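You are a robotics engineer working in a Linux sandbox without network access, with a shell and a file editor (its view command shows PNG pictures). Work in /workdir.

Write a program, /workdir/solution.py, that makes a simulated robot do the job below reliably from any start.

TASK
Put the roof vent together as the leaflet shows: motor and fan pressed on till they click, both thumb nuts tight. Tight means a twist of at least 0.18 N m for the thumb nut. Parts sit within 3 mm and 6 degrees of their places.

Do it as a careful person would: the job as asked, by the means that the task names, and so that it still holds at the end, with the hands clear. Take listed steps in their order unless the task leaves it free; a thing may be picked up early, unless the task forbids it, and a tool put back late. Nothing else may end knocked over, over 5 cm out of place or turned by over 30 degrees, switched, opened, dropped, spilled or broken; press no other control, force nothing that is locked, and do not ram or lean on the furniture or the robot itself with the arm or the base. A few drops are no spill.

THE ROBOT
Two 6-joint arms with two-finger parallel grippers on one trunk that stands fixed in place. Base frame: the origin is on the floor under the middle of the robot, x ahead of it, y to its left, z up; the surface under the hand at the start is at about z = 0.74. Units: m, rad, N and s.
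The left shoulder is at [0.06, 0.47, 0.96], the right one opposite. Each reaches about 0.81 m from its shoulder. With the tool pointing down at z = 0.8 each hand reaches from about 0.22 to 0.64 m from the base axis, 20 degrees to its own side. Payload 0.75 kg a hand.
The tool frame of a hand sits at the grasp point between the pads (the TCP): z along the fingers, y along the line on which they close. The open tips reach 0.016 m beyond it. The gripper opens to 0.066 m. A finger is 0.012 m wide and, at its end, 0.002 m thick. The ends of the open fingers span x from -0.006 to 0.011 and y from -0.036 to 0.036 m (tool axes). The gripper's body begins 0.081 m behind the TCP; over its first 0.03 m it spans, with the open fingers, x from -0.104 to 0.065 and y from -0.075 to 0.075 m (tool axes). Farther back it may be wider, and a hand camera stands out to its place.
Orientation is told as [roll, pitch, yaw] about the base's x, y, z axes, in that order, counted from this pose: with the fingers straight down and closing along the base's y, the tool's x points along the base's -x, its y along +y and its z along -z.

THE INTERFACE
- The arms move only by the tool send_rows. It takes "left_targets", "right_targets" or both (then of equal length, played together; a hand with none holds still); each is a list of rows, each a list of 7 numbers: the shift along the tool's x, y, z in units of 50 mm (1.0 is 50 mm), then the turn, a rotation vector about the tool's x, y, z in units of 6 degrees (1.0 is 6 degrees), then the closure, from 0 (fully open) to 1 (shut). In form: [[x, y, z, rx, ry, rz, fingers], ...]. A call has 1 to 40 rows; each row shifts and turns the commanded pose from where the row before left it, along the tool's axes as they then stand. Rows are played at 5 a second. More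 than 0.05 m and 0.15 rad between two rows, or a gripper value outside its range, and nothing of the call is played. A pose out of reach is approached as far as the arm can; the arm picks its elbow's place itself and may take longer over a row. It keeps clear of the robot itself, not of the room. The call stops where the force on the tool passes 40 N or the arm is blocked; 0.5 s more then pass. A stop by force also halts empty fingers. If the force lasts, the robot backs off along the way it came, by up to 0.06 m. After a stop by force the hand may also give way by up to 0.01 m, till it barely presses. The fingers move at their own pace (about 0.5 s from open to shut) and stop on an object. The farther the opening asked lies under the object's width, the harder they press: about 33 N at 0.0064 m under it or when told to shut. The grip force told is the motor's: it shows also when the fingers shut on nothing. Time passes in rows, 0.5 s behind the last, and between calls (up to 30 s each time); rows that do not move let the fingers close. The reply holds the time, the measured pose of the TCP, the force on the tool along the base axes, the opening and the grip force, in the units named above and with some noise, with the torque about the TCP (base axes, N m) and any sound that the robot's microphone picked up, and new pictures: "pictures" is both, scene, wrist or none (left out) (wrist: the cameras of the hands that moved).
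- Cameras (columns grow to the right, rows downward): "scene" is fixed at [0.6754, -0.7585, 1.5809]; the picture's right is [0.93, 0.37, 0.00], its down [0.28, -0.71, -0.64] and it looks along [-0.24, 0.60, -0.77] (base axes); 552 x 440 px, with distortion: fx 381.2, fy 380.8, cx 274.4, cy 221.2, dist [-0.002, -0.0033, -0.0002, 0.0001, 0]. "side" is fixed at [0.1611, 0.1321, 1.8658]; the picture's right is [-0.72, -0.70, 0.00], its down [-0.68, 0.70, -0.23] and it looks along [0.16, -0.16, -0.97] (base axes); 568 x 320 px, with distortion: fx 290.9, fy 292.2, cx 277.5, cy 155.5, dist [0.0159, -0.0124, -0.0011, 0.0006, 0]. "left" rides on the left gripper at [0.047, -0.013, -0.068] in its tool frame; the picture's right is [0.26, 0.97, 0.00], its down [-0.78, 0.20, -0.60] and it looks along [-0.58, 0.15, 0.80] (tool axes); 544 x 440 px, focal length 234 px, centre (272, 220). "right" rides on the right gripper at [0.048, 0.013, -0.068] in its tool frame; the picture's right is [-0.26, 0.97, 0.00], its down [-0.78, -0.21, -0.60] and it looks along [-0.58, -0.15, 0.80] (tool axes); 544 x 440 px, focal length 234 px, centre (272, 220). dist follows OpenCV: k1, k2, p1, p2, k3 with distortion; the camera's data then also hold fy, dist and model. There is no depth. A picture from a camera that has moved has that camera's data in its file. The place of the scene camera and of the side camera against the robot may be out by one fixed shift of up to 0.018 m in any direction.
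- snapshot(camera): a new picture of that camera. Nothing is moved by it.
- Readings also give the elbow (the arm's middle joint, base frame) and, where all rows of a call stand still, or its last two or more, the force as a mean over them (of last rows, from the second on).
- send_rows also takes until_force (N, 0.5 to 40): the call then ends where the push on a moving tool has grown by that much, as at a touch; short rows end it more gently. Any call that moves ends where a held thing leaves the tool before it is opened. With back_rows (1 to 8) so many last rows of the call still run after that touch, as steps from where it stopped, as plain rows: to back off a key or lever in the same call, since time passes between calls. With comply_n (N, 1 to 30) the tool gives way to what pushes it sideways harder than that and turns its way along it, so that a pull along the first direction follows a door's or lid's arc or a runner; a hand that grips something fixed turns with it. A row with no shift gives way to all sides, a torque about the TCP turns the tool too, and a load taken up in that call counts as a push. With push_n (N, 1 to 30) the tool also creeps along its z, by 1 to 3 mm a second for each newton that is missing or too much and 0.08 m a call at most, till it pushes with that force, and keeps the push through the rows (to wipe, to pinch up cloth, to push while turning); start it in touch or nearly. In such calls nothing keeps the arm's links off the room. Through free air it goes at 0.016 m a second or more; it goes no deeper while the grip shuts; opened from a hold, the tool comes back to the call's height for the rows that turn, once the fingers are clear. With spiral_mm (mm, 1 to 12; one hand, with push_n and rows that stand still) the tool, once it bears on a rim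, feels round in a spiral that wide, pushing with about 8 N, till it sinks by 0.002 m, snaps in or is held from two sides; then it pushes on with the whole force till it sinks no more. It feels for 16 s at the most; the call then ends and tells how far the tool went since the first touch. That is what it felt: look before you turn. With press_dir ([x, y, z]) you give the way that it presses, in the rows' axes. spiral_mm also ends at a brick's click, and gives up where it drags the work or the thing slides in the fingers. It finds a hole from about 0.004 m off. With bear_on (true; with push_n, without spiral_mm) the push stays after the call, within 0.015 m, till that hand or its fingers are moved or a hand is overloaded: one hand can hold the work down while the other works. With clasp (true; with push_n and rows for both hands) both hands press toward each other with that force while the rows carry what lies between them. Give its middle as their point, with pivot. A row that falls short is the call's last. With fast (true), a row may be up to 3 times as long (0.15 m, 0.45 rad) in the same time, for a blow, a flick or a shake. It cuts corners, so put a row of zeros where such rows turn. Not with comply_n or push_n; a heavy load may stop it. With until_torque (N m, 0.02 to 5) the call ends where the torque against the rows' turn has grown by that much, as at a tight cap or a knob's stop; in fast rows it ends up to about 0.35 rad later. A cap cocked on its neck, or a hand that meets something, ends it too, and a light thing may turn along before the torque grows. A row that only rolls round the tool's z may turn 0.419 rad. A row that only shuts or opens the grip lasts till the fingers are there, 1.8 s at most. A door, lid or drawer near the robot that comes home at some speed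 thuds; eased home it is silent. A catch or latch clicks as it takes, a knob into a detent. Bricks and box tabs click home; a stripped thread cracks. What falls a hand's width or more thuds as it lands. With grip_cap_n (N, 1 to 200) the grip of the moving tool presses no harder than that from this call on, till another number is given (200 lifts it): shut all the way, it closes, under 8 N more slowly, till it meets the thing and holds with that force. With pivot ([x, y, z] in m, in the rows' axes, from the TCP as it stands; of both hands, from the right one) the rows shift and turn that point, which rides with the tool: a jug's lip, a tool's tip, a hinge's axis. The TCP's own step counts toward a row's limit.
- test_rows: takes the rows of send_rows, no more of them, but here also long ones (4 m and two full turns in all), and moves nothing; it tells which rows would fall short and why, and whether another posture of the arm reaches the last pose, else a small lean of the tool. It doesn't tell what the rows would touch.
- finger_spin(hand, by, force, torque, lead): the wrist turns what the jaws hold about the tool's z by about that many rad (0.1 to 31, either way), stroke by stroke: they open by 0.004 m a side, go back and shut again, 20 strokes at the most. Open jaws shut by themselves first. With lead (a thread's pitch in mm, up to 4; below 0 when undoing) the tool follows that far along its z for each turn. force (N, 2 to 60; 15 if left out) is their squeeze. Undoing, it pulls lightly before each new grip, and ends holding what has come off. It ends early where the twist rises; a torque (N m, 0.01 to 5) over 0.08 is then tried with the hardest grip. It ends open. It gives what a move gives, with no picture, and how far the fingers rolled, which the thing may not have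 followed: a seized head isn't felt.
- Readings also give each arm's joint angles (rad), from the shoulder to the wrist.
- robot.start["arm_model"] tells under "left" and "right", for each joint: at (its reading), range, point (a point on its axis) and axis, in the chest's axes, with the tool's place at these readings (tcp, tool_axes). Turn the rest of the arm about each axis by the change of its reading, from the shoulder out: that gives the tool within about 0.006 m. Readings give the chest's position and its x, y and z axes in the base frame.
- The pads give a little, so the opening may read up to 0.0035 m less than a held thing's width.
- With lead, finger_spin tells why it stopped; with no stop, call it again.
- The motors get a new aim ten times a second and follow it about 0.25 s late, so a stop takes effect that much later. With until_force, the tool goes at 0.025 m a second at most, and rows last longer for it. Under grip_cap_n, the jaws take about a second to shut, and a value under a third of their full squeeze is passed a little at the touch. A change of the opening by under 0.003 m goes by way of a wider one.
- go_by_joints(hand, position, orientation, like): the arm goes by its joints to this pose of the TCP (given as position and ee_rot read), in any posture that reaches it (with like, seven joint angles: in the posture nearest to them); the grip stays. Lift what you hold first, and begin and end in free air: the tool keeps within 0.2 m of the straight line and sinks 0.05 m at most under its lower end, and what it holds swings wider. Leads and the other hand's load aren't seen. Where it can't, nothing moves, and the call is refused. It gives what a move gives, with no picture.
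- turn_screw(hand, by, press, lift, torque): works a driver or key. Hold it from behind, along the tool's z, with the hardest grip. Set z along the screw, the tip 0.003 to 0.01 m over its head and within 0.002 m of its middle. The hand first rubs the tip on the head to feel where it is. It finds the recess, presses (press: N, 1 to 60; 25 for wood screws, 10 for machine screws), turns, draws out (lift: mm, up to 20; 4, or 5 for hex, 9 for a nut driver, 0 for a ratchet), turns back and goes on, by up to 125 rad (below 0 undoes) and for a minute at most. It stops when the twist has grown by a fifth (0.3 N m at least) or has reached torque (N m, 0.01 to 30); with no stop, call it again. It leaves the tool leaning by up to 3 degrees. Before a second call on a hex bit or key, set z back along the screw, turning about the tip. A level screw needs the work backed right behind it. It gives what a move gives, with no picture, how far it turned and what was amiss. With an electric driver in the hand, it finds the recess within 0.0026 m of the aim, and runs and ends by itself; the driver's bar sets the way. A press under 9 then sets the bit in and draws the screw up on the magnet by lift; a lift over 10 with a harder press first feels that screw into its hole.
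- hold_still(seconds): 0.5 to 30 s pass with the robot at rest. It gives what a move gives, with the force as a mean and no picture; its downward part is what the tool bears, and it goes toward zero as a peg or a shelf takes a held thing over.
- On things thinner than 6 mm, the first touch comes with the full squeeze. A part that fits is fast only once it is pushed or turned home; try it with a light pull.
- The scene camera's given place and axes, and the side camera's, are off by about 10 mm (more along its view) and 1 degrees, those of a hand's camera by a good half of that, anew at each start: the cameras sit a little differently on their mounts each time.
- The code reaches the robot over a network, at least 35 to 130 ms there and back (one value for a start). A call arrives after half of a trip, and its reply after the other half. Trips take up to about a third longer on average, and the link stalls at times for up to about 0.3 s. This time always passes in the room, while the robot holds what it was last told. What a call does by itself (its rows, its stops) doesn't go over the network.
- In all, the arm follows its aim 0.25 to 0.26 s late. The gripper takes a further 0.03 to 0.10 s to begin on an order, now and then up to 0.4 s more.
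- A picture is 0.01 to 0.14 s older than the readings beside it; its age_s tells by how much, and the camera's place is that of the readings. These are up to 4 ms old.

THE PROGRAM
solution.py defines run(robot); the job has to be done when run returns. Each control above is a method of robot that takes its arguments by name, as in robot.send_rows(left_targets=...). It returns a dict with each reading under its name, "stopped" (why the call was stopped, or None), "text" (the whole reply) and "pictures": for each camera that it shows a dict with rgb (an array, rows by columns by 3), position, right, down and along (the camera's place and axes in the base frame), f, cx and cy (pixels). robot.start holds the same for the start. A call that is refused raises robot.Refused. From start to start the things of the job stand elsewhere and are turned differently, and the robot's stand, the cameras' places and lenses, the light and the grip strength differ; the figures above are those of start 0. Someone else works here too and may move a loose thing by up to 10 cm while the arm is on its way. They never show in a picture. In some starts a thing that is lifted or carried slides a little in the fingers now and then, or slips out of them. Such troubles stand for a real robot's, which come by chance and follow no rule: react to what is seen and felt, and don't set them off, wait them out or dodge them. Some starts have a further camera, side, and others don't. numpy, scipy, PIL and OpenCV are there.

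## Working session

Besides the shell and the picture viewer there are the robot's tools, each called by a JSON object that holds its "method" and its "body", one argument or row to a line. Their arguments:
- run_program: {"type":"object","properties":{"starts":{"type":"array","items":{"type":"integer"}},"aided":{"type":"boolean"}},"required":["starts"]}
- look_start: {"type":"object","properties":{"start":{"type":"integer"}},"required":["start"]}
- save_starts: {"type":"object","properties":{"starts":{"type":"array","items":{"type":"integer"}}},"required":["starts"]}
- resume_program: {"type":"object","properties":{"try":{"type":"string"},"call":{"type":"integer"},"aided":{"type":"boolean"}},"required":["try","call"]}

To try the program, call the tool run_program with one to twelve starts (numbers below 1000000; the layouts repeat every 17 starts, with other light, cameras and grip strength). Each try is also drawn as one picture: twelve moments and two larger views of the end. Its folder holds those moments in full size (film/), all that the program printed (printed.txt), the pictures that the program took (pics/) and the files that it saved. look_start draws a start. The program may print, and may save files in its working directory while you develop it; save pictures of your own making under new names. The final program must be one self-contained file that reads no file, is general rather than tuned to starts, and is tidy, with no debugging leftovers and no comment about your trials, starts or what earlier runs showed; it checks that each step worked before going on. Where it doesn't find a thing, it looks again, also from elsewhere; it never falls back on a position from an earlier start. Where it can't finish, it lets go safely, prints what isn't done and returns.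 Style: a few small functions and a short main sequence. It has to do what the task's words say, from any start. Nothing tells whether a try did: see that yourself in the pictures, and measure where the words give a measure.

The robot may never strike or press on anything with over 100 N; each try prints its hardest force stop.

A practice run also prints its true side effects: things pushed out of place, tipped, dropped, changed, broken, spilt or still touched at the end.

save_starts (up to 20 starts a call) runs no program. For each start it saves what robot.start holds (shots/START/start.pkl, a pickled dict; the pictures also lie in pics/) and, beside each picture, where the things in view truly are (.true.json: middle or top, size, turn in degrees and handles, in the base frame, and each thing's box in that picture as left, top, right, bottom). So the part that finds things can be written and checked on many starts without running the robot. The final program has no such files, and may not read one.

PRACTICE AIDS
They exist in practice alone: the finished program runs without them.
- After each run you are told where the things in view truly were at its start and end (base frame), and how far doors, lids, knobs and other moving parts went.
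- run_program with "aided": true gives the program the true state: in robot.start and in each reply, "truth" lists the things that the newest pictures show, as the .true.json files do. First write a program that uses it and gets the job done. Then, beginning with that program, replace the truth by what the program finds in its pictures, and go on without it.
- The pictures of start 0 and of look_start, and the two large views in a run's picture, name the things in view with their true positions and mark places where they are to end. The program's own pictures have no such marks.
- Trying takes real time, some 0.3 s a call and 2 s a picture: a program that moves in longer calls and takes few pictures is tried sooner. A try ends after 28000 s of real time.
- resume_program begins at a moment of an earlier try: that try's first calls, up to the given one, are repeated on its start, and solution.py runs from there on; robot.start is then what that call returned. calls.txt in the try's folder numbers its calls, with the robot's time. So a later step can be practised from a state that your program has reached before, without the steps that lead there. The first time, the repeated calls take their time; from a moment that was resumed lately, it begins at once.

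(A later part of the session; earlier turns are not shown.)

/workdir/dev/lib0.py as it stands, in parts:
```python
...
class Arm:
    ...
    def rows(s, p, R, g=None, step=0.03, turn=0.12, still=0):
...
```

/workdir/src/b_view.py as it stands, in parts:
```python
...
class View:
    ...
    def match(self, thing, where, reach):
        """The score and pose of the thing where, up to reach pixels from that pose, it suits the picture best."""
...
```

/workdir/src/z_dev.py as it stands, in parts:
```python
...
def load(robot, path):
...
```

```bash
cd /workdir; cut -c1-230 runs/027_start2/notes.txt | head -130
```

```text
#2 jumped 38.1 lead 0.0 [427.9 -54.8 854.3] [-2.9, -3.9, -0.1] [0.02, -0.02, -0.03] 0.0384 [('t base', [0.372, 0.003, 0.794], 137.0, [0.74, 0.849]), ('mb nut', [0.432, -0.053, 0.846], -136.0, [0.838, 0.853])]
#3 back -159.6 lead -1.1 [429.9 -56.2 854.9] [-3.7, -5.5, 0.6] [0.09, -0.03, -0.02] 0.0381 [('t base', [0.37, 0.0, 0.794], 136.0, [0.74, 0.849]), ('mb nut', [0.428, -0.057, 0.846], -84.0, [0.838, 0.853])]
#3    centre [-0.1  8.8  2.6]
#4    centre [0.2 4.3 0.8]
#5    centre [0.1 1.9 0.7]
#6    centre [0.1 0.  0. ]
#7 shut -158.9 lead -0.0 [431.3 -48.5 857.5] [-4.3, -7.3, 0.6] [-0.08, -0.07, 0.01] 0.0258 [('t base', [0.369, 0.001, 0.794], 136.0, [0.74, 0.849]), ('mb nut', [0.428, -0.056, 0.846], -83.0, [0.838, 0.853])]
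#8 fwd -147.8 lead 0.3 [431.6 -49.1 857.5] [-1.2, -4.5, 1.3] [0.03, 0.13, 0.11] 0.0258 [('t base', [0.369, 0.002, 0.794], 136.0, [0.74, 0.849]), ('mb nut', [0.428, -0.055, 0.846], -94.0, [0.838, 0.853])]
#9 fwd -136.6 lead 0.5 [432.6 -49.4 857.3] [-5.2, -8.2, 0.0] [0.24, -0.02, 0.09] 0.0258 [('t base', [0.369, 0.002, 0.795], 136.0, [0.74, 0.849]), ('mb nut', [0.428, -0.055, 0.846], -105.0, [0.838, 0.853])]
#10 fwd -125.1 lead 0.3 [433.  -49.7 857.4] [-0.7, -4.1, 1.3] [0.18, 0.09, 0.12] 0.0258 [('t base', [0.37, 0.002, 0.795], 136.0, [0.74, 0.849]), ('mb nut', [0.429, -0.054, 0.846], -117.0, [0.838, 0.853])]
#11 fwd -113.4 lead 0.0 [433.6 -50.  857.4] [0.6, -3.0, 3.0] [0.06, 0.11, 0.08] 0.0258 [('t base', [0.37, 0.002, 0.794], 137.0, [0.74, 0.849]), ('mb nut', [0.43, -0.054, 0.846], -128.0, [0.838, 0.853])]
#12 fwd -102.4 lead 0.4 [434.1 -50.6 857.3] [-1.4, -5.1, 2.6] [0.16, 0.04, 0.08] 0.0258 [('t base', [0.37, 0.003, 0.794], 137.0, [0.74, 0.849]), ('mb nut', [0.43, -0.053, 0.846], -139.0, [0.838, 0.853])]
#13 fwd -90.8 lead 0.3 [434.2 -50.9 857.3] [-2.5, -5.9, 1.9] [0.07, 0.09, 0.16] 0.0258 [('t base', [0.371, 0.003, 0.794], 137.0, [0.74, 0.849]), ('mb nut', [0.431, -0.053, 0.846], -151.0, [0.838, 0.853])]
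#14 fwd -79.3 lead 0.2 [433.9 -51.5 857.2] [-3.0, -6.7, -0.8] [0.12, -0.06, 0.09] 0.0258 [('t base', [0.371, 0.003, 0.794], 137.0, [0.74, 0.849]), ('mb nut', [0.431, -0.052, 0.846], -162.0, [0.838, 0.853])]
#15 fwd -67.6 lead 0.0 [433.6 -51.6 857.2] [-4.1, -7.4, 0.9] [0.13, -0.14, 0.12] 0.0258 [('t base', [0.371, 0.003, 0.795], 138.0, [0.74, 0.849]), ('mb nut', [0.432, -0.052, 0.846], -174.0, [0.838, 0.853])]
#16 fwd -56.1 lead -0.1 [433.4 -51.5 857.2] [-1.4, -4.4, 2.1] [-0.03, 0.16, 0.07] 0.0258 [('t base', [0.372, 0.003, 0.794], 138.0, [0.74, 0.849]), ('mb nut', [0.433, -0.052, 0.845], 174.0, [0.838, 0.853])]
#17 fwd -44.7 lead 0.1 [432.8 -51.1 857.1] [-4.2, -8.7, -0.1] [0.01, 0.01, 0.09] 0.0258 [('t base', [0.372, 0.004, 0.795], 138.0, [0.74, 0.849]), ('mb nut', [0.433, -0.051, 0.845], 163.0, [0.838, 0.853])]
#18 fwd -33.3 lead 0.1 [433.  -50.4 857.1] [-1.3, -3.9, -0.1] [-0.02, 0.25, 0.07] 0.0258 [('t base', [0.373, 0.004, 0.794], 138.0, [0.74, 0.849]), ('mb nut', [0.434, -0.05, 0.845], 152.0, [0.838, 0.853])]
#19 fwd -22.0 lead 0.3 [432.3 -49.8 857.1] [-0.2, -3.7, 1.9] [0.05, 0.14, 0.06] 0.0258 [('t base', [0.373, 0.004, 0.794], 139.0, [0.74, 0.849]), ('mb nut', [0.434, -0.05, 0.845], 140.0, [0.838, 0.853])]
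#20 fwd -10.1 lead -0.1 [431.7 -48.9 856.8] [0.2, -0.9, 4.7] [0.11, 0.14, 0.13] 0.0258 [('t base', [0.373, 0.004, 0.794], 139.0, [0.74, 0.849]), ('mb nut', [0.435, -0.05, 0.845], 129.0, [0.838, 0.853])]
#21 fwd 1.4 lead -0.0 [430.9 -48.6 856.8] [0.4, -1.0, 5.3] [0.16, 0.12, 0.08] 0.0258 [('t base', [0.373, 0.005, 0.794], 139.0, [0.74, 0.849]), ('mb nut', [0.435, -0.05, 0.845], 117.0, [0.838, 0.853])]
#22 fwd 12.6 lead 0.2 [430.2 -47.9 857. ] [-3.8, -3.5, 0.2] [0.17, 0.0, 0.07] 0.0258 [('t base', [0.373, 0.005, 0.794], 139.0, [0.74, 0.849]), ('mb nut', [0.435, -0.049, 0.845], 106.0, [0.838, 0.853])]
#23 fwd 24.2 lead 0.3 [429.8 -47.  856.9] [-2.4, -2.7, 1.0] [0.17, 0.12, 0.07] 0.0258 [('t base', [0.373, 0.005, 0.794], 139.0, [0.74, 0.849]), ('mb nut', [0.435, -0.049, 0.845], 95.0, [0.838, 0.853])]
#24 fwd 35.7 lead 0.2 [429.3 -46.5 856.9] [-2.0, -2.8, -0.2] [0.11, 0.1, 0.07] 0.0258 [('t base', [0.373, 0.004, 0.795], 139.0, [0.74, 0.849]), ('mb nut', [0.435, -0.05, 0.845], 83.0, [0.838, 0.853])]
#25 fwd 46.9 lead 0.6 [429.  -45.5 857. ] [-6.0, -5.9, -1.3] [0.41, -0.09, 0.08] 0.0258 [('t base', [0.373, 0.004, 0.795], 139.0, [0.74, 0.849]), ('mb nut', [0.435, -0.05, 0.845], 72.0, [0.838, 0.853])]
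#26 fwd 58.3 lead 0.7 [428.7 -44.8 856.8] [-1.0, -1.7, -0.1] [0.15, 0.08, 0.1] 0.0258 [('t base', [0.373, 0.004, 0.794], 139.0, [0.74, 0.849]), ('mb nut', [0.435, -0.05, 0.845], 61.0, [0.838, 0.853])]
#27 fwd 70.0 lead 0.5 [429.  -44.2 856.8] [-0.4, -0.2, 0.2] [0.02, 0.09, 0.11] 0.0258 [('t base', [0.373, 0.004, 0.794], 138.0, [0.74, 0.849]), ('mb nut', [0.434, -0.05, 0.845], 49.0, [0.838, 0.853])]
#28 fwd 81.2 lead 0.8 [429.1 -43.3 856.7] [1.8, 2.4, 0.7] [-0.11, 0.14, 0.04] 0.0258 [('t base', [0.373, 0.004, 0.794], 138.0, [0.74, 0.849]), ('mb nut', [0.434, -0.051, 0.845], 38.0, [0.838, 0.853])]
#29 fwd 93.0 lead 0.5 [429.6 -42.9 856.6] [3.8, 5.9, 2.5] [-0.2, 0.21, 0.09] 0.0258 [('t base', [0.373, 0.004, 0.794], 138.0, [0.74, 0.849]), ('mb nut', [0.434, -0.051, 0.845], 26.0, [0.838, 0.853])]
#30 fwd 104.1 lead 0.8 [429.2 -43.7 856.6] [1.3, 1.7, 0.4] [0.07, -0.08, 0.08] 0.0258 [('t base', [0.373, 0.003, 0.794], 138.0, [0.74, 0.849]), ('mb nut', [0.433, -0.053, 0.845], 15.0, [0.838, 0.853])]
#31 fwd 115.5 lead 0.9 [429.8 -43.9 856.6] [1.3, 0.3, -0.9] [0.06, -0.05, 0.11] 0.0258 [('t base', [0.373, 0.002, 0.794], 137.0, [0.74, 0.849]), ('mb nut', [0.433, -0.053, 0.845], 4.0, [0.838, 0.853])]
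#32 fwd 127.1 lead 0.7 [430.  -44.6 856.7] [0.0, -2.3, -0.5] [0.13, -0.18, 0.11] 0.0258 [('t base', [0.372, 0.002, 0.795], 137.0, [0.74, 0.849]), ('mb nut', [0.432, -0.054, 0.845], -8.0, [0.837, 0.853])]
#33 fwd 138.8 lead 0.4 [430.4 -44.9 856.6] [2.2, 1.1, 0.3] [0.09, 0.15, 0.04] 0.0258 [('t base', [0.372, 0.002, 0.794], 137.0, [0.74, 0.849]), ('mb nut', [0.431, -0.055, 0.845], -20.0, [0.837, 0.852])]
#34 fwd 150.2 lead 0.5 [430.2 -45.8 856.4] [-1.6, -4.6, -1.1] [0.14, -0.13, 0.09] 0.0258 [('t base', [0.371, 0.001, 0.794], 136.0, [0.74, 0.849]), ('mb nut', [0.43, -0.056, 0.845], -31.0, [0.837, 0.852])]
#35 fwd 161.7 lead 0.3 [431.3 -46.2 856.6] [0.5, -1.2, 1.2] [0.02, 0.05, 0.12] 0.0258 [('t base', [0.371, 0.001, 0.794], 136.0, [0.74, 0.849]), ('mb nut', [0.43, -0.056, 0.845], -43.0, [0.837, 0.852])]
#37 back -159.2 lead -1.0 [430.2 -45.5 856.3] [0.4, -0.5, -0.2] [-0.03, 0.0, -0.06] 0.0377 [('t base', [0.372, 0.001, 0.794], 136.0, [0.74, 0.849]), ('mb nut', [0.431, -0.056, 0.845], 17.0, [0.838, 0.853])]
#37    centre [-0.4 -1.9  1.2]
#38    centre [-0.6 -1.7  2.1]
#39    centre [-0.9 -0.3  2.9]
#40    centre [-0.3  0.8  3. ]
#41    centre [0.4 2.1 3. ]
#42    centre [1.5 2.9 2.8]
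#43    centre [ 1.4  0.7 -3. ]
#44    centre [ 0.4 -0.6 -5.1]
#45    centre [-0.6 -1.3 -5.2]
#46    centre [-1.  -2.3 -2.9]
#47    centre [-0.8 -0.6  0.9]
#48    centre [-0.3  0.5  3.3]
#50 shut -160.1 lead -0.2 [430.8 -49.8 854.2] [4.2, 2.9, -0.3] [0.05, -0.05, 0.05] 0.0269 [('t base', [0.371, 0.002, 0.795], 136.0, [0.74, 0.849]), ('mb nut', [0.431, -0.055, 0.845], 17.0, [0.838, 0.853])]
#51 fwd -149.5 lead 0.6 [429.2 -51.  854.5] [0.8, -1.0, 0.0] [0.1, -0.04, 0.1] 0.0269 [('t base', [0.37, 0.001, 0.795], 136.0, [0.74, 0.849]), ('mb nut', [0.429, -0.056, 0.845], 7.0, [0.838, 0.853])]
#52 fwd -138.0 lead 0.5 [429.2 -50.9 854.6] [-2.4, -4.0, -0.2] [0.27, 0.04, 0.09] 0.0269 [('t base', [0.37, 0.001, 0.795], 136.0, [0.74, 0.849]), ('mb nut', [0.429, -0.056, 0.845], -5.0, [0.838, 0.853])]
#53 fwd -126.5 lead 0.5 [428.6 -51.  854.9] [-2.7, -4.5, -0.1] [0.23, -0.09, 0.08] 0.0269 [('t base', [0.37, 0.001, 0.795], 136.0, [0.74, 0.85]), ('mb nut', [0.428, -0.056, 0.846], -16.0, [0.838, 0.853])]
#54 fwd -114.8 lead 0.3 [429.4 -50.7 855. ] [1.7, -0.7, 0.1] [0.01, 0.06, 0.1] 0.0269 [('t base', [0.37, 0.002, 0.795], 136.0, [0.74, 0.85]), ('mb nut', [0.429, -0.055, 0.846], -28.0, [0.838, 0.853])]
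#55 fwd -103.6 lead 0.6 [429.3 -50.8 855. ] [-1.1, -2.8, -0.2] [0.17, -0.01, 0.07] 0.0269 [('t base', [0.37, 0.002, 0.795], 136.0, [0.74, 0.85]), ('mb nut', [0.429, -0.055, 0.846], -39.0, [0.838, 0.853])]
#56 fwd -91.9 lead 0.5 [428.8 -50.6 855.7] [-3.8, -4.5, -0.1] [0.16, -0.1, 0.09] 0.0269 [('t base', [0.37, 0.002, 0.795], 136.0, [0.74, 0.851]), ('mb nut', [0.429, -0.055, 0.846], -51.0, [0.839, 0.854])]
#57 fwd -80.6 lead 0.6 [429.9 -49.3 856.1] [2.3, 1.4, 0.9] [0.0, 0.11, 0.1] 0.0269 [('t base', [0.371, 0.003, 0.795], 137.0, [0.74, 0.851]), ('mb nut', [0.43, -0.053, 0.847], -62.0, [0.839, 0.854])]
#58 fwd -69.1 lead 0.5 [429.5 -49.6 856.1] [0.3, -2.0, -0.2] [0.1, 0.0, 0.03] 0.0269 [('t base', [0.371, 0.002, 0.795], 137.0, [0.74, 0.851]), ('mb nut', [0.43, -0.054, 0.847], -73.0, [0.839, 0.854])]
#59 fwd -57.7 lead 0.6 [429.3 -49.7 855.9] [-1.2, -2.1, 0.0] [0.12, -0.04, 0.12] 0.0269 [('t base', [0.371, 0.002, 0.795], 136.0, [0.74, 0.851]), ('mb nut', [0.43, -0.054, 0.847], -85.0, [0.839, 0.854])]
#60 fwd -46.0 lead 0.4 [429.3 -49.6 855.8] [-0.8, -0.6, -0.3] [0.06, 0.02, 0.08] 0.0269 [('t base', [0.371, 0.003, 0.795], 137.0, [0.74, 0.851]), ('mb nut', [0.43, -0.053, 0.846], -96.0, [0.839, 0.854])]
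#61 fwd -34.8 lead 0.6 [429.  -49.7 855.8] [0.2, -0.6, 0.4] [0.06, 0.04, 0.07] 0.0269 [('t base', [0.371, 0.002, 0.795], 137.0, [0.74, 0.851]), ('mb nut', [0.43, -0.054, 0.846], -108.0, [0.839, 0.854])]
#62 fwd -23.2 lead 0.5 [428.6 -49.8 855.8] [0.0, -1.6, 0.3] [0.0, 0.12, 0.06] 0.0269 [('t base', [0.371, 0.002, 0.795], 136.0, [0.74, 0.851]), ('mb nut', [0.43, -0.054, 0.846], -119.0, [0.839, 0.854])]
#63 fwd -11.6 lead 0.3 [428.7 -49.4 855.8] [-0.5, -1.3, -0.2] [0.13, 0.16, 0.08] 0.0269 [('t base', [0.371, 0.003, 0.795], 137.0, [0.74, 0.851]), ('mb nut', [0.43, -0.053, 0.846], -131.0, [0.839, 0.854])]
#64 fwd -0.5 lead 0.6 [428.1 -49.6 855.8] [-2.6, -3.5, -0.9] [0.05, 0.06, 0.08] 0.0269 [('t base', [0.37, 0.002, 0.795], 136.0, [0.74, 0.851]), ('mb nut', [0.429, -0.054, 0.846], -142.0, [0.839, 0.854])]
#65 fwd 10.9 lead 0.7 [428.2 -49.2 855.8] [-1.2, -1.8, -0.4] [0.12, 0.08, 0.09] 0.0269 [('t base', [0.371, 0.003, 0.795], 136.0, [0.74, 0.851]), ('mb nut', [0.43, -0.054, 0.846], -153.0, [0.839, 0.854])]
#66 fwd 22.5 lead 0.6 [428.1 -48.8 855.9] [-1.1, -2.0, 0.6] [0.17, 0.1, 0.08] 0.0269 [('t base', [0.371, 0.003, 0.796], 136.0, [0.74, 0.851]), ('mb nut', [0.43, -0.053, 0.846], -165.0, [0.839, 0.854])]
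#67 fwd 34.0 lead 0.5 [428.1 -48.4 855.9] [-1.8, -2.5, 0.1] [0.28, 0.01, 0.07] 0.0269 [('t base', [0.371, 0.003, 0.796], 136.0, [0.74, 0.851]), ('mb nut', [0.43, -0.053, 0.846], -176.0, [0.839, 0.854])]
#68 fwd 45.5 lead 0.5 [428.2 -48.4 856. ] [1.1, -0.1, -0.1] [0.19, 0.02, 0.04] 0.0269 [('t base', [0.371, 0.003, 0.796], 137.0, [0.74, 0.851]), ('mb nut', [0.43, -0.053, 0.846], 173.0, [0.839, 0.854])]
#69 fwd 56.7 lead 0.8 [428.  -48.2 856. ] [-1.4, -0.7, 0.7] [0.19, 0.02, 0.08] 0.0269 [('t base', [0.371, 0.003, 0.796], 136.0, [0.74, 0.851]), ('mb nut', [0.43, -0.053, 0.846], 161.0, [0.839, 0.854])]
#70 fwd 68.2 lead 0.7 [427.8 -48.2 856.1] [-3.2, -2.8, -0.4] [0.25, -0.04, 0.06] 0.0269 [('t base', [0.37, 0.003, 0.796], 136.0, [0.74, 0.852]), ('mb nut', [0.429, -0.053, 0.846], 150.0, [0.839, 0.854])]
#71 fwd 79.8 lead 0.6 [427.8 -47.9 855.9] [1.2, 0.8, -0.2] [0.16, -0.01, 0.1] 0.0269 [('t base', [0.37, 0.003, 0.796], 136.0, [0.74, 0.852]), ('mb nut', [0.43, -0.053, 0.846], 138.0, [0.839, 0.854])]
#72 fwd 91.0 lead 0.9 [428.  -47.7 855.8] [0.7, 0.8, -1.0] [0.13, -0.01, 0.09] 0.0269 [('t base', [0.371, 0.003, 0.796], 136.0, [0.74, 0.852]), ('mb nut', [0.43, -0.053, 0.846], 127.0, [0.839, 0.854])]
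#73 fwd 102.8 lead 0.6 [428.  -47.8 855.5] [0.0, 0.3, 0.8] [0.24, -0.21, 0.06] 0.0269 [('t base', [0.37, 0.003, 0.796], 136.0, [0.74, 0.851]), ('mb nut', [0.43, -0.053, 0.846], 115.0, [0.838, 0.854])]
#74 fwd 114.1 lead 0.8 [427.9 -47.9 855.5] [-0.3, -0.1, -0.4] [0.17, -0.18, 0.11] 0.0269 [('t base', [0.37, 0.003, 0.795], 136.0, [0.74, 0.851]), ('mb nut', [0.429, -0.054, 0.846], 104.0, [0.838, 0.854])]
#75 fwd 125.5 lead 0.9 [427.5 -48.  855.5] [-2.1, -1.9, 0.6] [0.12, -0.19, 0.11] 0.0269 [('t base', [0.37, 0.003, 0.796], 136.0, [0.74, 0.851]), ('mb nut', [0.429, -0.054, 0.846], 93.0, [0.838, 0.854])]
#76 fwd 137.0 lead 0.9 [427.5 -48.2 855.4] [-1.4, -1.9, 0.1] [0.07, -0.14, 0.08] 0.0269 [('t base', [0.37, 0.003, 0.795], 136.0, [0.74, 0.851]), ('mb nut', [0.428, -0.054, 0.846], 81.0, [0.838, 0.854])]
#77 fwd 148.5 lead 0.8 [427.2 -48.4 855.4] [-3.7, -3.7, 0.1] [0.08, -0.15, 0.1] 0.0269 [('t base', [0.369, 0.002, 0.795], 136.0, [0.74, 0.851]), ('mb nut', [0.428, -0.054, 0.846], 70.0, [0.838, 0.854])]
#78 fwd 159.9 lead 0.9 [426.8 -48.7 855.5] [-2.9, -5.0, 0.0] [0.05, -0.11, 0.11] 0.0269 [('t base', [0.369, 0.002, 0.796], 135.0, [0.74, 0.851]), ('mb nut', [0.427, -0.055, 0.846], 59.0, [0.838, 0.854])]
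#80 back -159.2 lead -0.9 [428.1 -49.  855.7] [-2.2, -2.2, -0.5] [0.0, -0.04, -0.07] 0.0377 [('t base', [0.369, 0.002, 0.794], 135.0, [0.74, 0.849]), ('mb nut', [0.428, -0.056, 0.844], 58.0, [0.837, 0.852])]
#80    centre [1.7 1.6 1.8]
#81    centre [ 0.8  0.5 -2.1]
#82    centre [ 0.1 -0.3 -3.7]
#83    centre [-1.2 -1.9 -3.4]
#84    centre [-0.4  0.   2.6]
#85    centre [-0.1  0.4  3. ]
#86    centre [0.7 1.4 3.2]
#87    centre [0.9 1.4 0.7]
#88    centre [ 0.2  0.1 -1.7]
#89    centre [-0.5 -0.4 -3.6]
#90    centre [-1.4 -1.5 -3.5]
#91    centre [-1.2 -1.6 -1.2]
#93 shut -159.9 lead -0.2 [430.7 -48.5 853.5] [4.0, 2.1, 0.7] [-0.11, -0.08, 0.01] 0.0262 [('t base', [0.369, 0.002, 0.794], 136.0, [0.74, 0.849]), ('mb nut', [0.428, -0.055, 0.844], 59.0, [0.837, 0.852])]
#94 fwd -149.4 lead 0.6 [431.  -49.  853.5] [2.9, 0.1, 4.7] [0.09, 0.1, 0.11] 0.0262 [('t base', [0.369, 0.002, 0.794], 136.0, [0.74, 0.849]), ('mb nut', [0.428, -0.055, 0.844], 49.0, [0.837, 0.852])]
#95 fwd -138.0 lead 0.6 [431.2 -49.8 853.5] [1.9, -1.2, -0.3] [0.24, 0.01, 0.11] 0.0262 [('t base', [0.369, 0.002, 0.795], 136.0, [0.74, 0.849]), ('mb nut', [0.428, -0.055, 0.844], 37.0, [0.837, 0.852])]
#96 fwd -126.4 lead 0.5 [431.5 -50.7 853.4] [3.1, 0.9, 3.2] [0.09, 0.05, 0.07] 0.0262 [('t base', [0.369, 0.002, 0.794], 136.0, [0.74, 0.849]), ('mb nut', [0.428, -0.055, 0.844], 26.0, [0.837, 0.852])]
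#97 fwd -114.9 lead 0.3 [431.2 -51.4 853.3] [0.0, -3.3, -0.3] [0.16, -0.05, 0.09] 0.0262 [('t base', [0.369, 0.002, 0.795], 136.0, [0.74, 0.849]), ('mb nut', [0.428, -0.055, 0.844], 14.0, [0.837, 0.852])]
#98 fwd -103.4 lead 0.3 [431.3 -51.8 853.3] [-2.1, -5.3, -0.1] [0.16, -0.08, 0.07] 0.0262 [('t base', [0.369, 0.002, 0.795], 136.0, [0.74, 0.849]), ('mb nut', [0.428, -0.055, 0.844], 3.0, [0.837, 0.852])]
#99 fwd -91.9 lead 0.2 [431.5 -51.9 853.3] [-0.5, -5.2, -0.2] [0.11, -0.06, 0.1] 0.0262 [('t base', [0.37, 0.003, 0.794], 136.0, [0.74, 0.849]), ('mb nut', [0.429, -0.054, 0.844], -9.0, [0.836, 0.851])]
#100 fwd -80.4 lead 0.2 [431.3 -51.8 853.3] [-1.2, -1.9, 0.5] [-0.08, 0.08, 0.1] 0.0262 [('t base', [0.37, 0.003, 0.795], 136.0, [0.74, 0.849]), ('mb nut', [0.429, -0.054, 0.844], -20.0, [0.836, 0.851])]
#101 fwd -68.9 lead 0.2 [431.1 -51.9 853.3] [-1.2, -2.8, 0.3] [-0.03, 0.19, 0.08] 0.0262 [('t base', [0.37, 0.003, 0.794], 136.0, [0.74, 0.849]), ('mb nut', [0.43, -0.053, 0.844], -32.0, [0.836, 0.851])]
#102 fwd -57.4 lead 0.2 [430.9 -52.  853.3] [-2.0, -5.4, -0.2] [0.01, 0.08, 0.09] 0.0262 [('t base', [0.371, 0.003, 0.794], 137.0, [0.74, 0.849]), ('mb nut', [0.43, -0.053, 0.844], -43.0, [0.836, 0.851])]
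#103 fwd -46.3 lead 0.5 [430.7 -51.3 853.2] [1.8, 0.4, -0.3] [-0.06, 0.06, 0.06] 0.0262 [('t base', [0.371, 0.004, 0.794], 137.0, [0.74, 0.849]), ('mb nut', [0.431, -0.052, 0.844], -54.0, [0.836, 0.851])]
#104 fwd -34.7 lead 0.4 [430.2 -51.  853.2] [-2.3, -3.5, 0.5] [0.01, 0.09, 0.09] 0.0262 [('t base', [0.371, 0.004, 0.794], 137.0, [0.74, 0.849]), ('mb nut', [0.431, -0.052, 0.844], -66.0, [0.836, 0.851])]
#105 fwd -23.2 lead 0.4 [429.6 -50.7 853.2] [-1.9, -2.8, 0.2] [0.02, 0.2, 0.06] 0.0262 [('t base', [0.371, 0.004, 0.795], 137.0, [0.74, 0.849]), ('mb nut', [0.431, -0.052, 0.844], -78.0, [0.836, 0.851])]
#106 fwd -11.7 lead 0.3 [429.1 -50.2 853.2] [-0.3, -1.2, 0.5] [0.0, 0.18, 0.04] 0.0262 [('t base', [0.371, 0.004, 0.794], 137.0, [0.74, 0.849]), ('mb nut', [0.432, -0.051, 0.844], -89.0, [0.836, 0.851])]
#107 fwd -0.1 lead 0.2 [428.5 -49.3 852.9] [-0.4, -2.0, 1.3] [0.01, 0.21, 0.06] 0.0262 [('t base', [0.372, 0.004, 0.794], 137.0, [0.74, 0.849]), ('mb nut', [0.432, -0.051, 0.844], -100.0, [0.836, 0.851])]
#108 fwd 11.0 lead 0.7 [427.9 -48.9 853. ] [1.3, 0.9, 2.5] [0.03, 0.22, 0.09] 0.0262 [('t base', [0.372, 0.004, 0.794], 137.0, [0.74, 0.849]), ('mb nut', [0.432, -0.051, 0.844], -111.0, [0.836, 0.851])]
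#109 fwd 22.8 lead 0.4 [427.7 -48.1 853. ] [0.4, 0.7, 1.0] [0.18, 0.21, 0.08] 0.0262 [('t base', [0.372, 0.004, 0.794], 137.0, [0.74, 0.849]), ('mb nut', [0.432, -0.051, 0.844], -123.0, [0.836, 0.851])]
#110 fwd 34.3 lead 0.4 [427.3 -47.3 852.9] [-1.9, -2.2, 0.2] [0.18, -0.01, 0.08] 0.0262 [('t base', [0.372, 0.004, 0.794], 137.0, [0.74, 0.849]), ('mb nut', [0.432, -0.051, 0.844], -135.0, [0.836, 0.851])]
#111 fwd 45.6 lead 0.7 [427.1 -46.8 853.1] [1.8, 0.7, 1.4] [0.07, 0.21, 0.21] 0.0262 [('t base', [0.372, 0.004, 0.794], 137.0, [0.74, 0.849]), ('mb nut', [0.432, -0.051, 0.844], -146.0, [0.836, 0.851])]
#112 fwd 57.0 lead 0.7 [425.8 -47.  853.1] [-5.3, -4.6, -0.5] [0.26, -0.08, 0.08] 0.0262 [('t base', [0.371, 0.004, 0.795], 137.0, [0.74, 0.849]), ('mb nut', [0.431, -0.052, 0.844], -157.0, [0.836, 0.851])]
#113 fwd 68.7 lead 0.6 [426.2 -46.3 852.9] [-1.6, -1.7, 0.2] [0.05, 0.08, 0.1] 0.0262 [('t base', [0.371, 0.004, 0.794], 137.0, [0.74, 0.849]), ('mb nut', [0.431, -0.052, 0.844], -169.0, [0.836, 0.851])]
#114 fwd 80.0 lead 0.8 [426.  -46.1 852.9] [-0.3, -0.3, 0.8] [0.09, 0.07, 0.08] 0.0262 [('t base', [0.371, 0.004, 0.794], 137.0, [0.74, 0.849]), ('mb nut', [0.43, -0.053, 0.844], 180.0, [0.836, 0.851])]
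#115 fwd 91.6 lead 0.6 [426.  -45.8 852.9] [0.1, 1.1, 0.4] [-0.06, 0.14, 0.08] 0.0262 [('t base', [0.371, 0.003, 0.794], 136.0, [0.74, 0.849]), ('mb nut', [0.43, -0.053, 0.843], 168.0, [0.836, 0.851])]
#116 fwd 102.9 lead 0.9 [426.2 -45.9 852.9] [0.9, -0.3, 0.4] [0.07, 0.07, 0.07] 0.0262 [('t base', [0.37, 0.003, 0.795], 136.0, [0.74, 0.849]), ('mb nut', [0.429, -0.054, 0.843], 157.0, [0.836, 0.851])]
#117 fwd 114.4 lead 0.7 [426.9 -45.9 853. ] [-0.8, -0.5, 0.1] [0.13, 0.03, 0.07] 0.0262 [('t base', [0.37, 0.003, 0.795], 136.0, [0.74, 0.849]), ('mb nut', [0.429, -0.054, 0.843], 146.0, [0.836, 0.851])]
#118 fwd 125.8 lead 0.8 [426.6 -46.6 852.8] [-2.4, -4.0, -0.3] [0.14, -0.13, 0.09] 0.0262 [('t base', [0.37, 0.002, 0.795], 135.0, [0.74, 0.849]), ('mb nut', [0.428, -0.056, 0.843], 134.0, [0.836, 0.851])]
#119 fwd 137.3 lead 0.7 [427.4 -46.6 852.7] [3.4, 3.0, 0.9] [0.02, 0.21, 0.19] 0.0262 [('t base', [0.37, 0.002, 0.794], 135.0, [0.74, 0.849]), ('mb nut', [0.428, -0.056, 0.843], 123.0, [0.836, 0.851])]
#120 fwd 148.2 lead 1.2 [427.4 -47.9 852.9] [1.3, 0.8, 0.6] [-0.17, 0.09, 0.16] 0.0262 [('t base', [0.37, 0.002, 0.794], 135.0, [0.74, 0.849]), ('mb nut', [0.428, -0.056, 0.843], 114.0, [0.836, 0.851])]
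#121 fwd 160.2 lead 0.6 [428.2 -48.2 852.9] [1.3, -0.2, -0.5] [0.13, 0.2, 0.11] 0.0262 [('t base', [0.37, 0.002, 0.794], 135.0, [0.74, 0.849]), ('mb nut', [0.428, -0.056, 0.843], 102.0, [0.836, 0.851])]
#123 back -159.3 lead -1.1 [429.7 -47.9 854.3] [0.5, 0.9, -0.3] [0.03, -0.06, -0.04] 0.0381 [('t base', [0.369, 0.002, 0.794], 135.0, [0.74, 0.849]), ('mb nut', [0.427, -0.056, 0.843], 102.0, [0.836, 0.851])]
#123    centre [0.2 0.5 3.2]
#124    centre [1.6 1.7 2.4]
#125    centre [-0.2 -0.5 -4. ]
#126    centre [-1.2 -2.  -4.1]
#127    centre [-0.6 -1.2  0.2]
#128    centre [-0.1 -0.6  1.9]
#129    centre [0.8 0.3 3.7]
#130    centre [1.7 2.  3.6]
#131    centre [ 0.7  0.7 -1.3]
#132    centre [-0.4 -0.1 -3.5]
```

```bash
cd /workdir; grep -v centre runs/027_start2/notes.txt | awk 'NR>92' | sed -e "s/('t base', //; s/('mb nut', //; s/, / /g" | awk 'NR%3==0 || /back|shut|SAVED/' | cut -c1-200 | head -64
```

```text
#136 shut -160.4 lead -0.0 [430.4 -49.1 853.3] [3.5 3.4 3.4] [-0.02 0.17 0.03] 0.0258 [[0.369 0.002 0.794] 135.0 [0.74 0.849]) [0.427 -0.056 0.843] 102.0 [0.836 0.851])]
#138 fwd -137.8 lead 0.3 [431.  -50.3 853.3] [2.9 1.6 5.4] [0.13 0.04 0.09] 0.0258 [[0.369 0.002 0.794] 135.0 [0.74 0.849]) [0.427 -0.056 0.843] 80.0 [0.836 0.851])]
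#141 fwd -103.6 lead 0.3 [431.3 -52.6 853.1] [-2.7 -4.7 -0.5] [0.3 -0.14 0.11] 0.0258 [[0.37 0.002 0.795] 135.0 [0.74 0.849]) [0.428 -0.056 0.843] 45.0 [0.836 0.851])]
#144 fwd -69.2 lead 0.3 [431.3 -53.  853. ] [0.7 -2.0 2.0] [-0.05 0.16 0.09] 0.0258 [[0.371 0.003 0.794] 136.0 [0.74 0.849]) [0.43 -0.054 0.843] 11.0 [0.836 0.851])]
#147 fwd -34.9 lead 0.4 [430.2 -52.9 852.7] [-1.1 -2.5 2.6] [0.1 0.12 0.1] 0.0258 [[0.372 0.003 0.795] 136.0 [0.74 0.849]) [0.431 -0.053 0.843] -23.0 [0.835 0.85])]
#150 fwd -0.3 lead 0.2 [428.4 -51.1 852.9] [-1.0 -2.9 0.5] [0.22 0.27 0.05] 0.0258 [[0.372 0.004 0.795] 137.0 [0.74 0.849]) [0.432 -0.052 0.843] -58.0 [0.835 0.85])]
#153 fwd 33.9 lead 0.6 [427.3 -48.6 852.7] [-4.2 -5.3 0.1] [0.29 0.08 0.12] 0.0258 [[0.372 0.004 0.795] 137.0 [0.74 0.849]) [0.432 -0.052 0.843] -92.0 [0.835 0.85])]
#156 fwd 68.5 lead 0.6 [425.7 -47.  852.9] [-2.9 -4.2 -0.7] [0.23 -0.15 0.1] 0.0258 [[0.372 0.003 0.795] 136.0 [0.74 0.849]) [0.431 -0.053 0.843] -126.0 [0.835 0.85])]
#159 fwd 102.8 lead 0.7 [425.8 -46.7 852.6] [-2.7 -3.4 1.0] [0.09 -0.05 0.09] 0.0258 [[0.371 0.002 0.795] 135.0 [0.74 0.849]) [0.43 -0.055 0.843] -161.0 [0.835 0.85])]
#162 fwd 137.0 lead 0.9 [426.7 -48.2 852.5] [0.1 -1.6 0.4] [0.07 0.12 0.32] 0.0258 [[0.371 0.001 0.794] 134.0 [0.74 0.849]) [0.428 -0.058 0.842] 165.0 [0.835 0.85])]
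#166 back -159.8 lead -0.7 [431.7 -49.  853.5] [1.4 -1.1 1.6] [0.11 -0.03 -0.11] 0.0377 [[0.372 0.001 0.794] 135.0 [0.74 0.849]) [0.43 -0.057 0.842] 164.0 [0.835 0.85])]
#171 shut -159.6 lead 0.2 [432.2 -49.7 858. ] [-5.1 -5.6 -0.9] [-0.12 -0.2 -0.01] 0.0269 [[0.372 0.002 0.794] 135.0 [0.74 0.849]) [0.43 -0.056 0.842] 166.0 [0.835 0.85])]
#173 fwd -137.2 lead 0.7 [432.7 -50.4 857.8] [0.3 -1.5 5.9] [-0.01 0.05 0.12] 0.0265 [[0.372 0.002 0.794] 135.0 [0.74 0.849]) [0.43 -0.056 0.842] 144.0 [0.835 0.85])]
#176 fwd -103.1 lead 0.6 [435.1 -53.2 858. ] [-3.0 -7.0 3.3] [-0.01 0.05 0.26] 0.0262 [[0.372 0.002 0.794] 135.0 [0.74 0.849]) [0.43 -0.056 0.842] 122.0 [0.835 0.85])]
#179 fwd -68.5 lead 0.0 [438.1 -56.4 857.8] [2.0 -1.5 7.9] [-0.12 0.2 0.13] 0.0207 [[0.374 0.005 0.794] 136.0 [0.74 0.849]) [0.433 -0.052 0.842] 114.0 [0.835 0.85])]
#182 send_rows stopped in row 1 (right hand): the held thing left the tool; the commanded pose is now the measured one
#184 fwd -22.6 lead 0.7 [439.5 -57.8 859.6] [-1.9 -2.5 -0.5] [0.01 0.01 0.06] 0.0 [[0.375 0.009 0.794] 139.0 [0.74 0.849]) [0.437 -0.045 0.842] 116.0 [0.835 0.85])]
#187 fwd 11.5 lead 0.9 [440.  -57.4 859.6] [1.7 1.9 0.0] [-0.01 -0.03 0.08] 0.0 [[0.375 0.009 0.794] 139.0 [0.74 0.849]) [0.437 -0.045 0.842] 116.0 [0.835 0.85])]
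#190 fwd 45.9 lead 1.0 [439.4 -58.1 859. ] [-2.0 -1.9 -0.9] [0.01 -0.05 0.06] 0.0 [[0.375 0.009 0.794] 139.0 [0.74 0.849]) [0.437 -0.045 0.842] 116.0 [0.835 0.85])]
#193 fwd 80.3 lead 0.8 [438.8 -60.  858.6] [-0.3 -0.9 4.2] [-0.02 -0.01 0.13] 0.0 [[0.376 0.009 0.794] 139.0 [0.74 0.849]) [0.438 -0.044 0.842] 116.0 [0.835 0.85])]
#196 fwd 114.6 lead 1.0 [437.8 -59.6 858.6] [-3.1 -3.7 2.5] [-0.02 0.03 0.11] 0.0 [[0.379 0.01 0.795] 141.0 [0.74 0.849]) [0.442 -0.042 0.842] 118.0 [0.835 0.85])]
#199 fwd 149.4 lead 0.8 [436.4 -56.9 858.7] [-2.7 -0.6 3.7] [0.02 -0.03 0.08] 0.0 [[0.381 0.01 0.794] 142.0 [0.74 0.849]) [0.446 -0.04 0.842] 120.0 [0.835 0.85])]
#202 back -159.1 lead -0.9 [443.6 -57.4 861.2] [2.3 0.4 2.1] [0.08 -0.07 -0.13] 0.0381 [[0.365 0.006 0.794] 134.0 [0.74 0.849]) [0.422 -0.053 0.842] 111.0 [0.835 0.85])]
#210 shut -158.2 lead 0.6 [428.3 -46.3 857.6] [-4.7 -4.4 0.2] [0.01 -0.06 -0.1] 0.0214 [[0.365 0.005 0.794] 132.0 [0.74 0.849]) [0.42 -0.056 0.842] 109.0 [0.835 0.85])]
#213 send_rows stopped in row 1 (right hand): the held thing left the tool; the commanded pose is now the measured one
#215 fwd -103.0 lead 0.9 [437.2 -50.9 858.1] [1.9 0.1 -0.7] [0.03 -0.02 0.05] 0.0 [[0.365 0.005 0.794] 131.0 [0.74 0.849]) [0.419 -0.057 0.842] 108.0 [0.835 0.85])]
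#218 fwd -68.3 lead 0.6 [437.5 -51.4 857.6] [3.8 3.5 0.3] [0.0 0.04 0.04] 0.0 [[0.365 0.005 0.794] 131.0 [0.74 0.849]) [0.419 -0.057 0.842] 108.0 [0.835 0.85])]
#221 fwd -34.1 lead 0.8 [437.  -51.5 858.5] [-1.5 -1.8 -0.2] [0.0 -0.03 0.08] 0.0 [[0.365 0.005 0.794] 131.0 [0.74 0.849]) [0.419 -0.057 0.842] 108.0 [0.835 0.85])]
#224 fwd 0.2 lead 0.6 [439.3 -53.7 858.4] [-0.5 -3.6 -0.6] [0.06 -0.04 0.07] 0.0 [[0.365 0.004 0.794] 131.0 [0.74 0.849]) [0.419 -0.058 0.842] 108.0 [0.835 0.85])]
#227 fwd 34.8 lead 0.2 [441.4 -55.7 858.4] [3.8 1.3 1.2] [0.02 0.09 0.08] 0.0 [[0.365 0.004 0.794] 131.0 [0.74 0.849]) [0.419 -0.058 0.842] 108.0 [0.835 0.85])]
#230 fwd 68.7 lead 0.5 [441.2 -56.1 858.3] [-1.2 -4.0 -0.4] [0.04 -0.02 0.08] 0.0 [[0.365 0.004 0.794] 131.0 [0.74 0.849]) [0.419 -0.058 0.842] 108.0 [0.835 0.85])]
#233 fwd 103.4 lead 0.4 [439.2 -54.1 857.6] [1.5 0.8 -0.1] [-0.08 0.01 0.04] 0.0 [[0.365 0.004 0.794] 131.0 [0.74 0.849]) [0.419 -0.058 0.842] 108.0 [0.835 0.85])]
#236 fwd 137.9 lead 0.5 [438.2 -52.9 858.3] [0.5 -0.6 0.5] [-0.02 0.02 0.05] 0.0 [[0.365 0.004 0.794] 131.0 [0.74 0.849]) [0.419 -0.058 0.842] 108.0 [0.835 0.85])]
#239 SAVED snug
#245 tight 165.1 lead -0.2 [446.7 -60.3 858.8] [1.1 -3.2 0.2] [0.0 -0.04 0.1] 0.0374 [[0.36 0.006 0.794] 129.0 [0.74 0.849]) [0.412 -0.058 0.842] 107.0 [0.835 0.85])]
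#251 tight 169.6 lead -0.1 [445.1 -58.8 859. ] [-1.6 -4.6 -1.7] [0.1 -0.02 0.03] 0.0377 [[0.36 0.006 0.794] 129.0 [0.74 0.849]) [0.412 -0.058 0.842] 107.0 [0.835 0.85])]
#257 tight 174.3 lead 0.3 [439.9 -52.8 859.2] [1.7 1.6 1.2] [-0.02 0.05 0.05] 0.0377 [[0.36 0.006 0.794] 129.0 [0.74 0.849]) [0.412 -0.058 0.842] 107.0 [0.835 0.85])]
#263 tight 175.2 lead 3.9 [439.3 -52.9 859.2] [-2.2 -2.1 -0.9] [0.04 -0.07 0.03] 0.0377 [[0.36 0.006 0.794] 129.0 [0.74 0.849]) [0.412 -0.058 0.842] 107.0 [0.835 0.85])]
#269 tight 175.3 lead 7.7 [440.2 -53.6 861.2] [-5.2 -4.7 -0.4] [0.02 -0.05 -0.03] 0.0381 [[0.36 0.006 0.794] 129.0 [0.74 0.849]) [0.412 -0.058 0.842] 107.0 [0.835 0.85])]
#275 tight 175.2 lead 11.4 [444.  -56.8 859.8] [-1.9 -1.5 0.8] [-0.02 0.03 0.01] 0.0381 [[0.36 0.006 0.794] 129.0 [0.74 0.849]) [0.412 -0.058 0.842] 107.0 [0.835 0.85])]
#281 tight 175.2 lead 15.2 [446.  -58.9 861.6] [-3.8 -3.5 0.7] [-0.04 -0.01 -0.01] 0.0381 [[0.36 0.006 0.794] 129.0 [0.74 0.849]) [0.412 -0.058 0.842] 107.0 [0.835 0.85])]
#287 tight 175.3 lead 18.7 [449.5 -61.7 861.7] [-4.4 -4.7 0.6] [0.01 -0.07 -0.03] 0.0381 [[0.36 0.006 0.794] 129.0 [0.74 0.849]) [0.412 -0.058 0.842] 107.0 [0.835 0.85])]
#293 tight 175.2 lead 22.4 [452.4 -64.6 859.8] [-2.8 -2.0 0.3] [0.02 -0.06 0.02] 0.0381 [[0.36 0.006 0.794] 129.0 [0.74 0.849]) [0.412 -0.058 0.842] 107.0 [0.835 0.85])]
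#299 tight 175.3 lead 26.2 [454.9 -66.6 859.9] [-2.1 -1.8 0.6] [0.01 -0.1 0.03] 0.0381 [[0.36 0.006 0.794] 129.0 [0.74 0.849]) [0.412 -0.058 0.842] 107.0 [0.835 0.85])]
```

```bash
cd /workdir; grep -v centre runs/027_start2/notes.txt | grep -E '^#(16[0-4]|17[1-9]|18[0-2]) ' | sed -e "s/('t base', //; s/('mb nut', //; s/, / /g" | cut -c1-200; python3 - <<'EOF'
import pickle
L=pickle.load(open('runs/027_start2/log.pkl','rb'))
print(L[176][2]['text']); print([t for t in L[176][2]['truth'] if 'nut' in t['name']])
EOF
```

```text
#160 fwd 114.0 lead 1.0 [426.5 -46.3 852.3] [0.1 -1.4 0.0] [0.06 0.08 0.11] 0.0258 [[0.371 0.002 0.794] 135.0 [0.74 0.849]) [0.43 -0.055 0.843] -172.0 [0.835 0.85])]
#161 fwd 125.6 lead 0.8 [426.8 -46.7 852.3] [-2.0 -0.9 0.0] [0.19 -0.24 0.06] 0.0258 [[0.371 0.002 0.795] 135.0 [0.74 0.849]) [0.429 -0.056 0.843] 177.0 [0.835 0.85])]
#162 fwd 137.0 lead 0.9 [426.7 -48.2 852.5] [0.1 -1.6 0.4] [0.07 0.12 0.32] 0.0258 [[0.371 0.001 0.794] 134.0 [0.74 0.849]) [0.428 -0.058 0.842] 165.0 [0.835 0.85])]
#163 fwd 147.9 lead 1.3 [427.5 -48.7 852.8] [2.2 -1.4 2.6] [-0.04 0.13 0.33] 0.0262 [[0.371 0.001 0.794] 134.0 [0.74 0.849]) [0.428 -0.058 0.842] 155.0 [0.835 0.85])]
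#164 fwd 160.3 lead 0.2 [428.3 -49.1 852.8] [0.4 -0.3 0.1] [0.0 0.23 0.1] 0.0262 [[0.371 0.001 0.794] 134.0 [0.74 0.849]) [0.427 -0.058 0.842] 143.0 [0.835 0.85])]
#171 shut -159.6 lead 0.2 [432.2 -49.7 858. ] [-5.1 -5.6 -0.9] [-0.12 -0.2 -0.01] 0.0269 [[0.372 0.002 0.794] 135.0 [0.74 0.849]) [0.43 -0.056 0.842] 166.0 [0.835 0.85])]
#172 fwd -148.6 lead 0.6 [432.6 -50.1 857.9] [-2.1 -2.4 2.9] [-0.1 0.06 0.07] 0.0265 [[0.372 0.002 0.794] 135.0 [0.74 0.849]) [0.43 -0.056 0.842] 155.0 [0.835 0.85])]
#173 fwd -137.2 lead 0.7 [432.7 -50.4 857.8] [0.3 -1.5 5.9] [-0.01 0.05 0.12] 0.0265 [[0.372 0.002 0.794] 135.0 [0.74 0.849]) [0.43 -0.056 0.842] 144.0 [0.835 0.85])]
#174 fwd -125.7 lead 0.5 [433.7 -51.5 857.8] [-0.9 -4.0 2.9] [-0.01 0.06 0.19] 0.0262 [[0.372 0.002 0.794] 135.0 [0.74 0.849]) [0.43 -0.056 0.842] 136.0 [0.835 0.85])]
#175 fwd -114.5 lead 0.7 [434.1 -52.2 857.7] [-1.2 -4.7 2.9] [0.12 -0.01 0.3] 0.0262 [[0.372 0.002 0.794] 135.0 [0.74 0.849]) [0.43 -0.056 0.842] 128.0 [0.835 0.85])]
#176 fwd -103.1 lead 0.6 [435.1 -53.2 858. ] [-3.0 -7.0 3.3] [-0.01 0.05 0.26] 0.0262 [[0.372 0.002 0.794] 135.0 [0.74 0.849]) [0.43 -0.056 0.842] 122.0 [0.835 0.85])]
#177 fwd -91.4 lead 0.4 [435.7 -54.7 857.7] [0.0 -3.3 6.6] [-0.09 0.11 0.14] 0.0248 [[0.372 0.002 0.794] 135.0 [0.74 0.849]) [0.431 -0.055 0.842] 118.0 [0.835 0.85])]
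#178 fwd -80.1 lead 0.3 [437.4 -56.3 857.8] [-1.3 -5.8 4.7] [-0.17 0.13 0.43] 0.0228 [[0.373 0.003 0.794] 136.0 [0.74 0.849]) [0.432 -0.054 0.842] 118.0 [0.835 0.85])]
#179 fwd -68.5 lead 0.0 [438.1 -56.4 857.8] [2.0 -1.5 7.9] [-0.12 0.2 0.13] 0.0207 [[0.374 0.005 0.794] 136.0 [0.74 0.849]) [0.433 -0.052 0.842] 114.0 [0.835 0.85])]
#180 fwd -56.7 lead -0.3 [438.1 -57.4 857.8] [-2.8 -6.1 3.6] [-0.01 -0.03 0.04] 0.016 [[0.375 0.007 0.794] 137.0 [0.74 0.849]) [0.435 -0.049 0.842] 114.0 [0.835 0.85])]
#181 fwd -45.4 lead -0.4 [439.7 -58.  858.6] [-3.8 -7.6 2.0] [-0.06 0.01 0.03] 0.0 [[0.375 0.009 0.794] 138.0 [0.74 0.849]) [0.437 -0.046 0.842] 116.0 [0.835 0.85])]
#182 send_rows stopped in row 1 (right hand): the held thing left the tool; the commanded pose is now the measured one
#182 fwd -44.8 lead 0.0 [439.9 -57.7 858.6] [1.3 0.1 0.1] [-0.03 0.05 -0.06] 0.0 [[0.375 0.009 0.794] 139.0 [0.74 0.849]) [0.437 -0.045 0.842] 116.0 [0.835 0.85])]
time_s: 781.7
left_position: [0.2714, 0.4686, 1.0217]
left_ee_rot: [-0.096, -0.002, 0.084]
left_force: [-0.1, 1.0, 0.4]
left_ft_torque: [-0.01, 0.0, 0.0]
left_grip_width: 0.0347
left_finger_force: 0.1
left_joint angles: [-0.084, -0.487, 0.0, 2.168, 0.096, 1.461, -0.012]
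left_elbow: [-0.028, 0.4629, 1.2532]
right_position: [0.4374, -0.0575, 0.8563]
right_ee_rot: [0.028, 0.043, 2.655]
right_force: [-3.0, -7.0, 3.3]
right_ft_torque: [-0.01, 0.05, 0.26]
right_grip_width: 0.0262
right_finger_force: 24.6
right_joint angles: [0.848, 0.866, 0.0, 0.887, -0.051, 1.407, -1.799]
right_elbow: [0.237, -0.27, 1.1089]
right joints allow a turn about the tool's z of: [4.712, -1.222]
chest position: [-0.0001, -0.0001, 0.96]
chest axes: [[1.0, 0.0, 0.0001], [0.0, 1.0, 0.0001], [-0.0001, -0.0001, 1.0]]
[{'name': 'thumb nut', 'centre': [0.508, -0.069, 0.747], 'size': [0.027, 0.027, 0.015], 'yaw': 5.0, 'tilt': 0, 'foot_top_z': [0.74, 0.755]}, {'name': 'thumb nut', 'centre': [0.43, -0.056, 0.842], 'size': [0.027, 0.027, 0.015], 'yaw': 122.0, 'tilt': 0, 'foot_top_z': [0.835, 0.85]}]
```

```bash
cd /workdir; cat > dev/n1.py <<'EOF'
import re, pickle, numpy as np
from scipy.spatial.transform import Rotation as R
L=pickle.load(open('runs/027_start2/log.pkl','rb')); rows=[]
for l in open('runs/027_start2/notes.txt'):
    m=re.match(r'#(\d+) (fwd|shut) \S+ lead \S+ \[([^\]]*)\]',l)
    if not m: continue
    k=int(m[1]); r=L[k][2]; p=np.array(m[3].split(),float)
    A=R.from_euler('xyz',r['right_ee_rot']).as_matrix()@np.diag([-1,1,-1])
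    nut=[t for t in r['truth'] if 'nut' in t['name'] and t['centre'][2]>.8][0]
    rows.append((k,p,A,np.array(nut['centre'])*1e3,r['right_grip_width']))
good=[r for r in rows if r[0]<165]
X=np.array([r[2][:2,1] for r in good]); y=np.array([(r[3]-r[1])[:2]@r[2][:2,1] for r in good])
off=np.linalg.lstsq(X,y,rcond=None)[0]; print(off,(y-X@off).std())
for k,p,A,n,w in rows:
    if k%8==0 or 170<k<183 or 209<k<214: print(k,(((n-p)[:2]-off)@A[:2,:2]).round(1),w,end=' | ')
EOF
python3 dev/n1.py
```

```text
[ 0.72620624 -4.76119726] 0.30096025781972946
8 [-4.5 -0.2] 0.0258 | 16 [-4.4 -0. ] 0.0258 | 24 [-5.1  0. ] 0.0258 | 32 [-4.8  0.2] 0.0258 | 56 [-0.6  0. ] 0.0269 | 64 [-0.4  0.1] 0.0269 | 72 [-1.3  0.4] 0.0269 | 96 [-4.2 -0.2] 0.0262 | 104 [-3.7  0.3] 0.0262 | 112 [-4.5  0.3] 0.0262 | 120 [-3.3  0.4] 0.0262 | 136 [-4.6 -0.2] 0.0258 | 144 [-4.3 -0. ] 0.0258 | 152 [-4.8 -0.2] 0.0258 | 160 [-4.8  0.8] 0.0258 | 171 [-3.3 -0.1] 0.0269 | 172 [-3.5  0.1] 0.0265 | 173 [-3.5  0.4] 0.0265 | 174 [-4.4  0.1] 0.0262 | 175 [-4.9  0.4] 0.0262 | 176 [-6.1  1. ] 0.0262 | 177 [-7.  0.] 0.0248 | 178 [-9.3  0.3] 0.0228 | 179 [-10.8   1. ] 0.0207 | 180 [-13.7   0.2] 0.016 | 181 [-16.9   2.3] 0.0 | 182 [-17.6   2.6] 0.0 | 184 [-15.5   8.7] 0.0 | 192 [ 9.7 16.6] 0.0 | 200 [22.9 -0.3] 0.0 | 210 [-10.3   0.1] 0.0214 | 211 [-12.3   0.3] 0.0184 | 212 [-15.1  -0.2] 0.0129 | 213 [-18.1   3.7] 0.0 | 216 [-14.2  12.8] 0.0 | 224 [13.5 16.1] 0.0 | 232 [ 17.7 -14.3] 0.0 | 
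```

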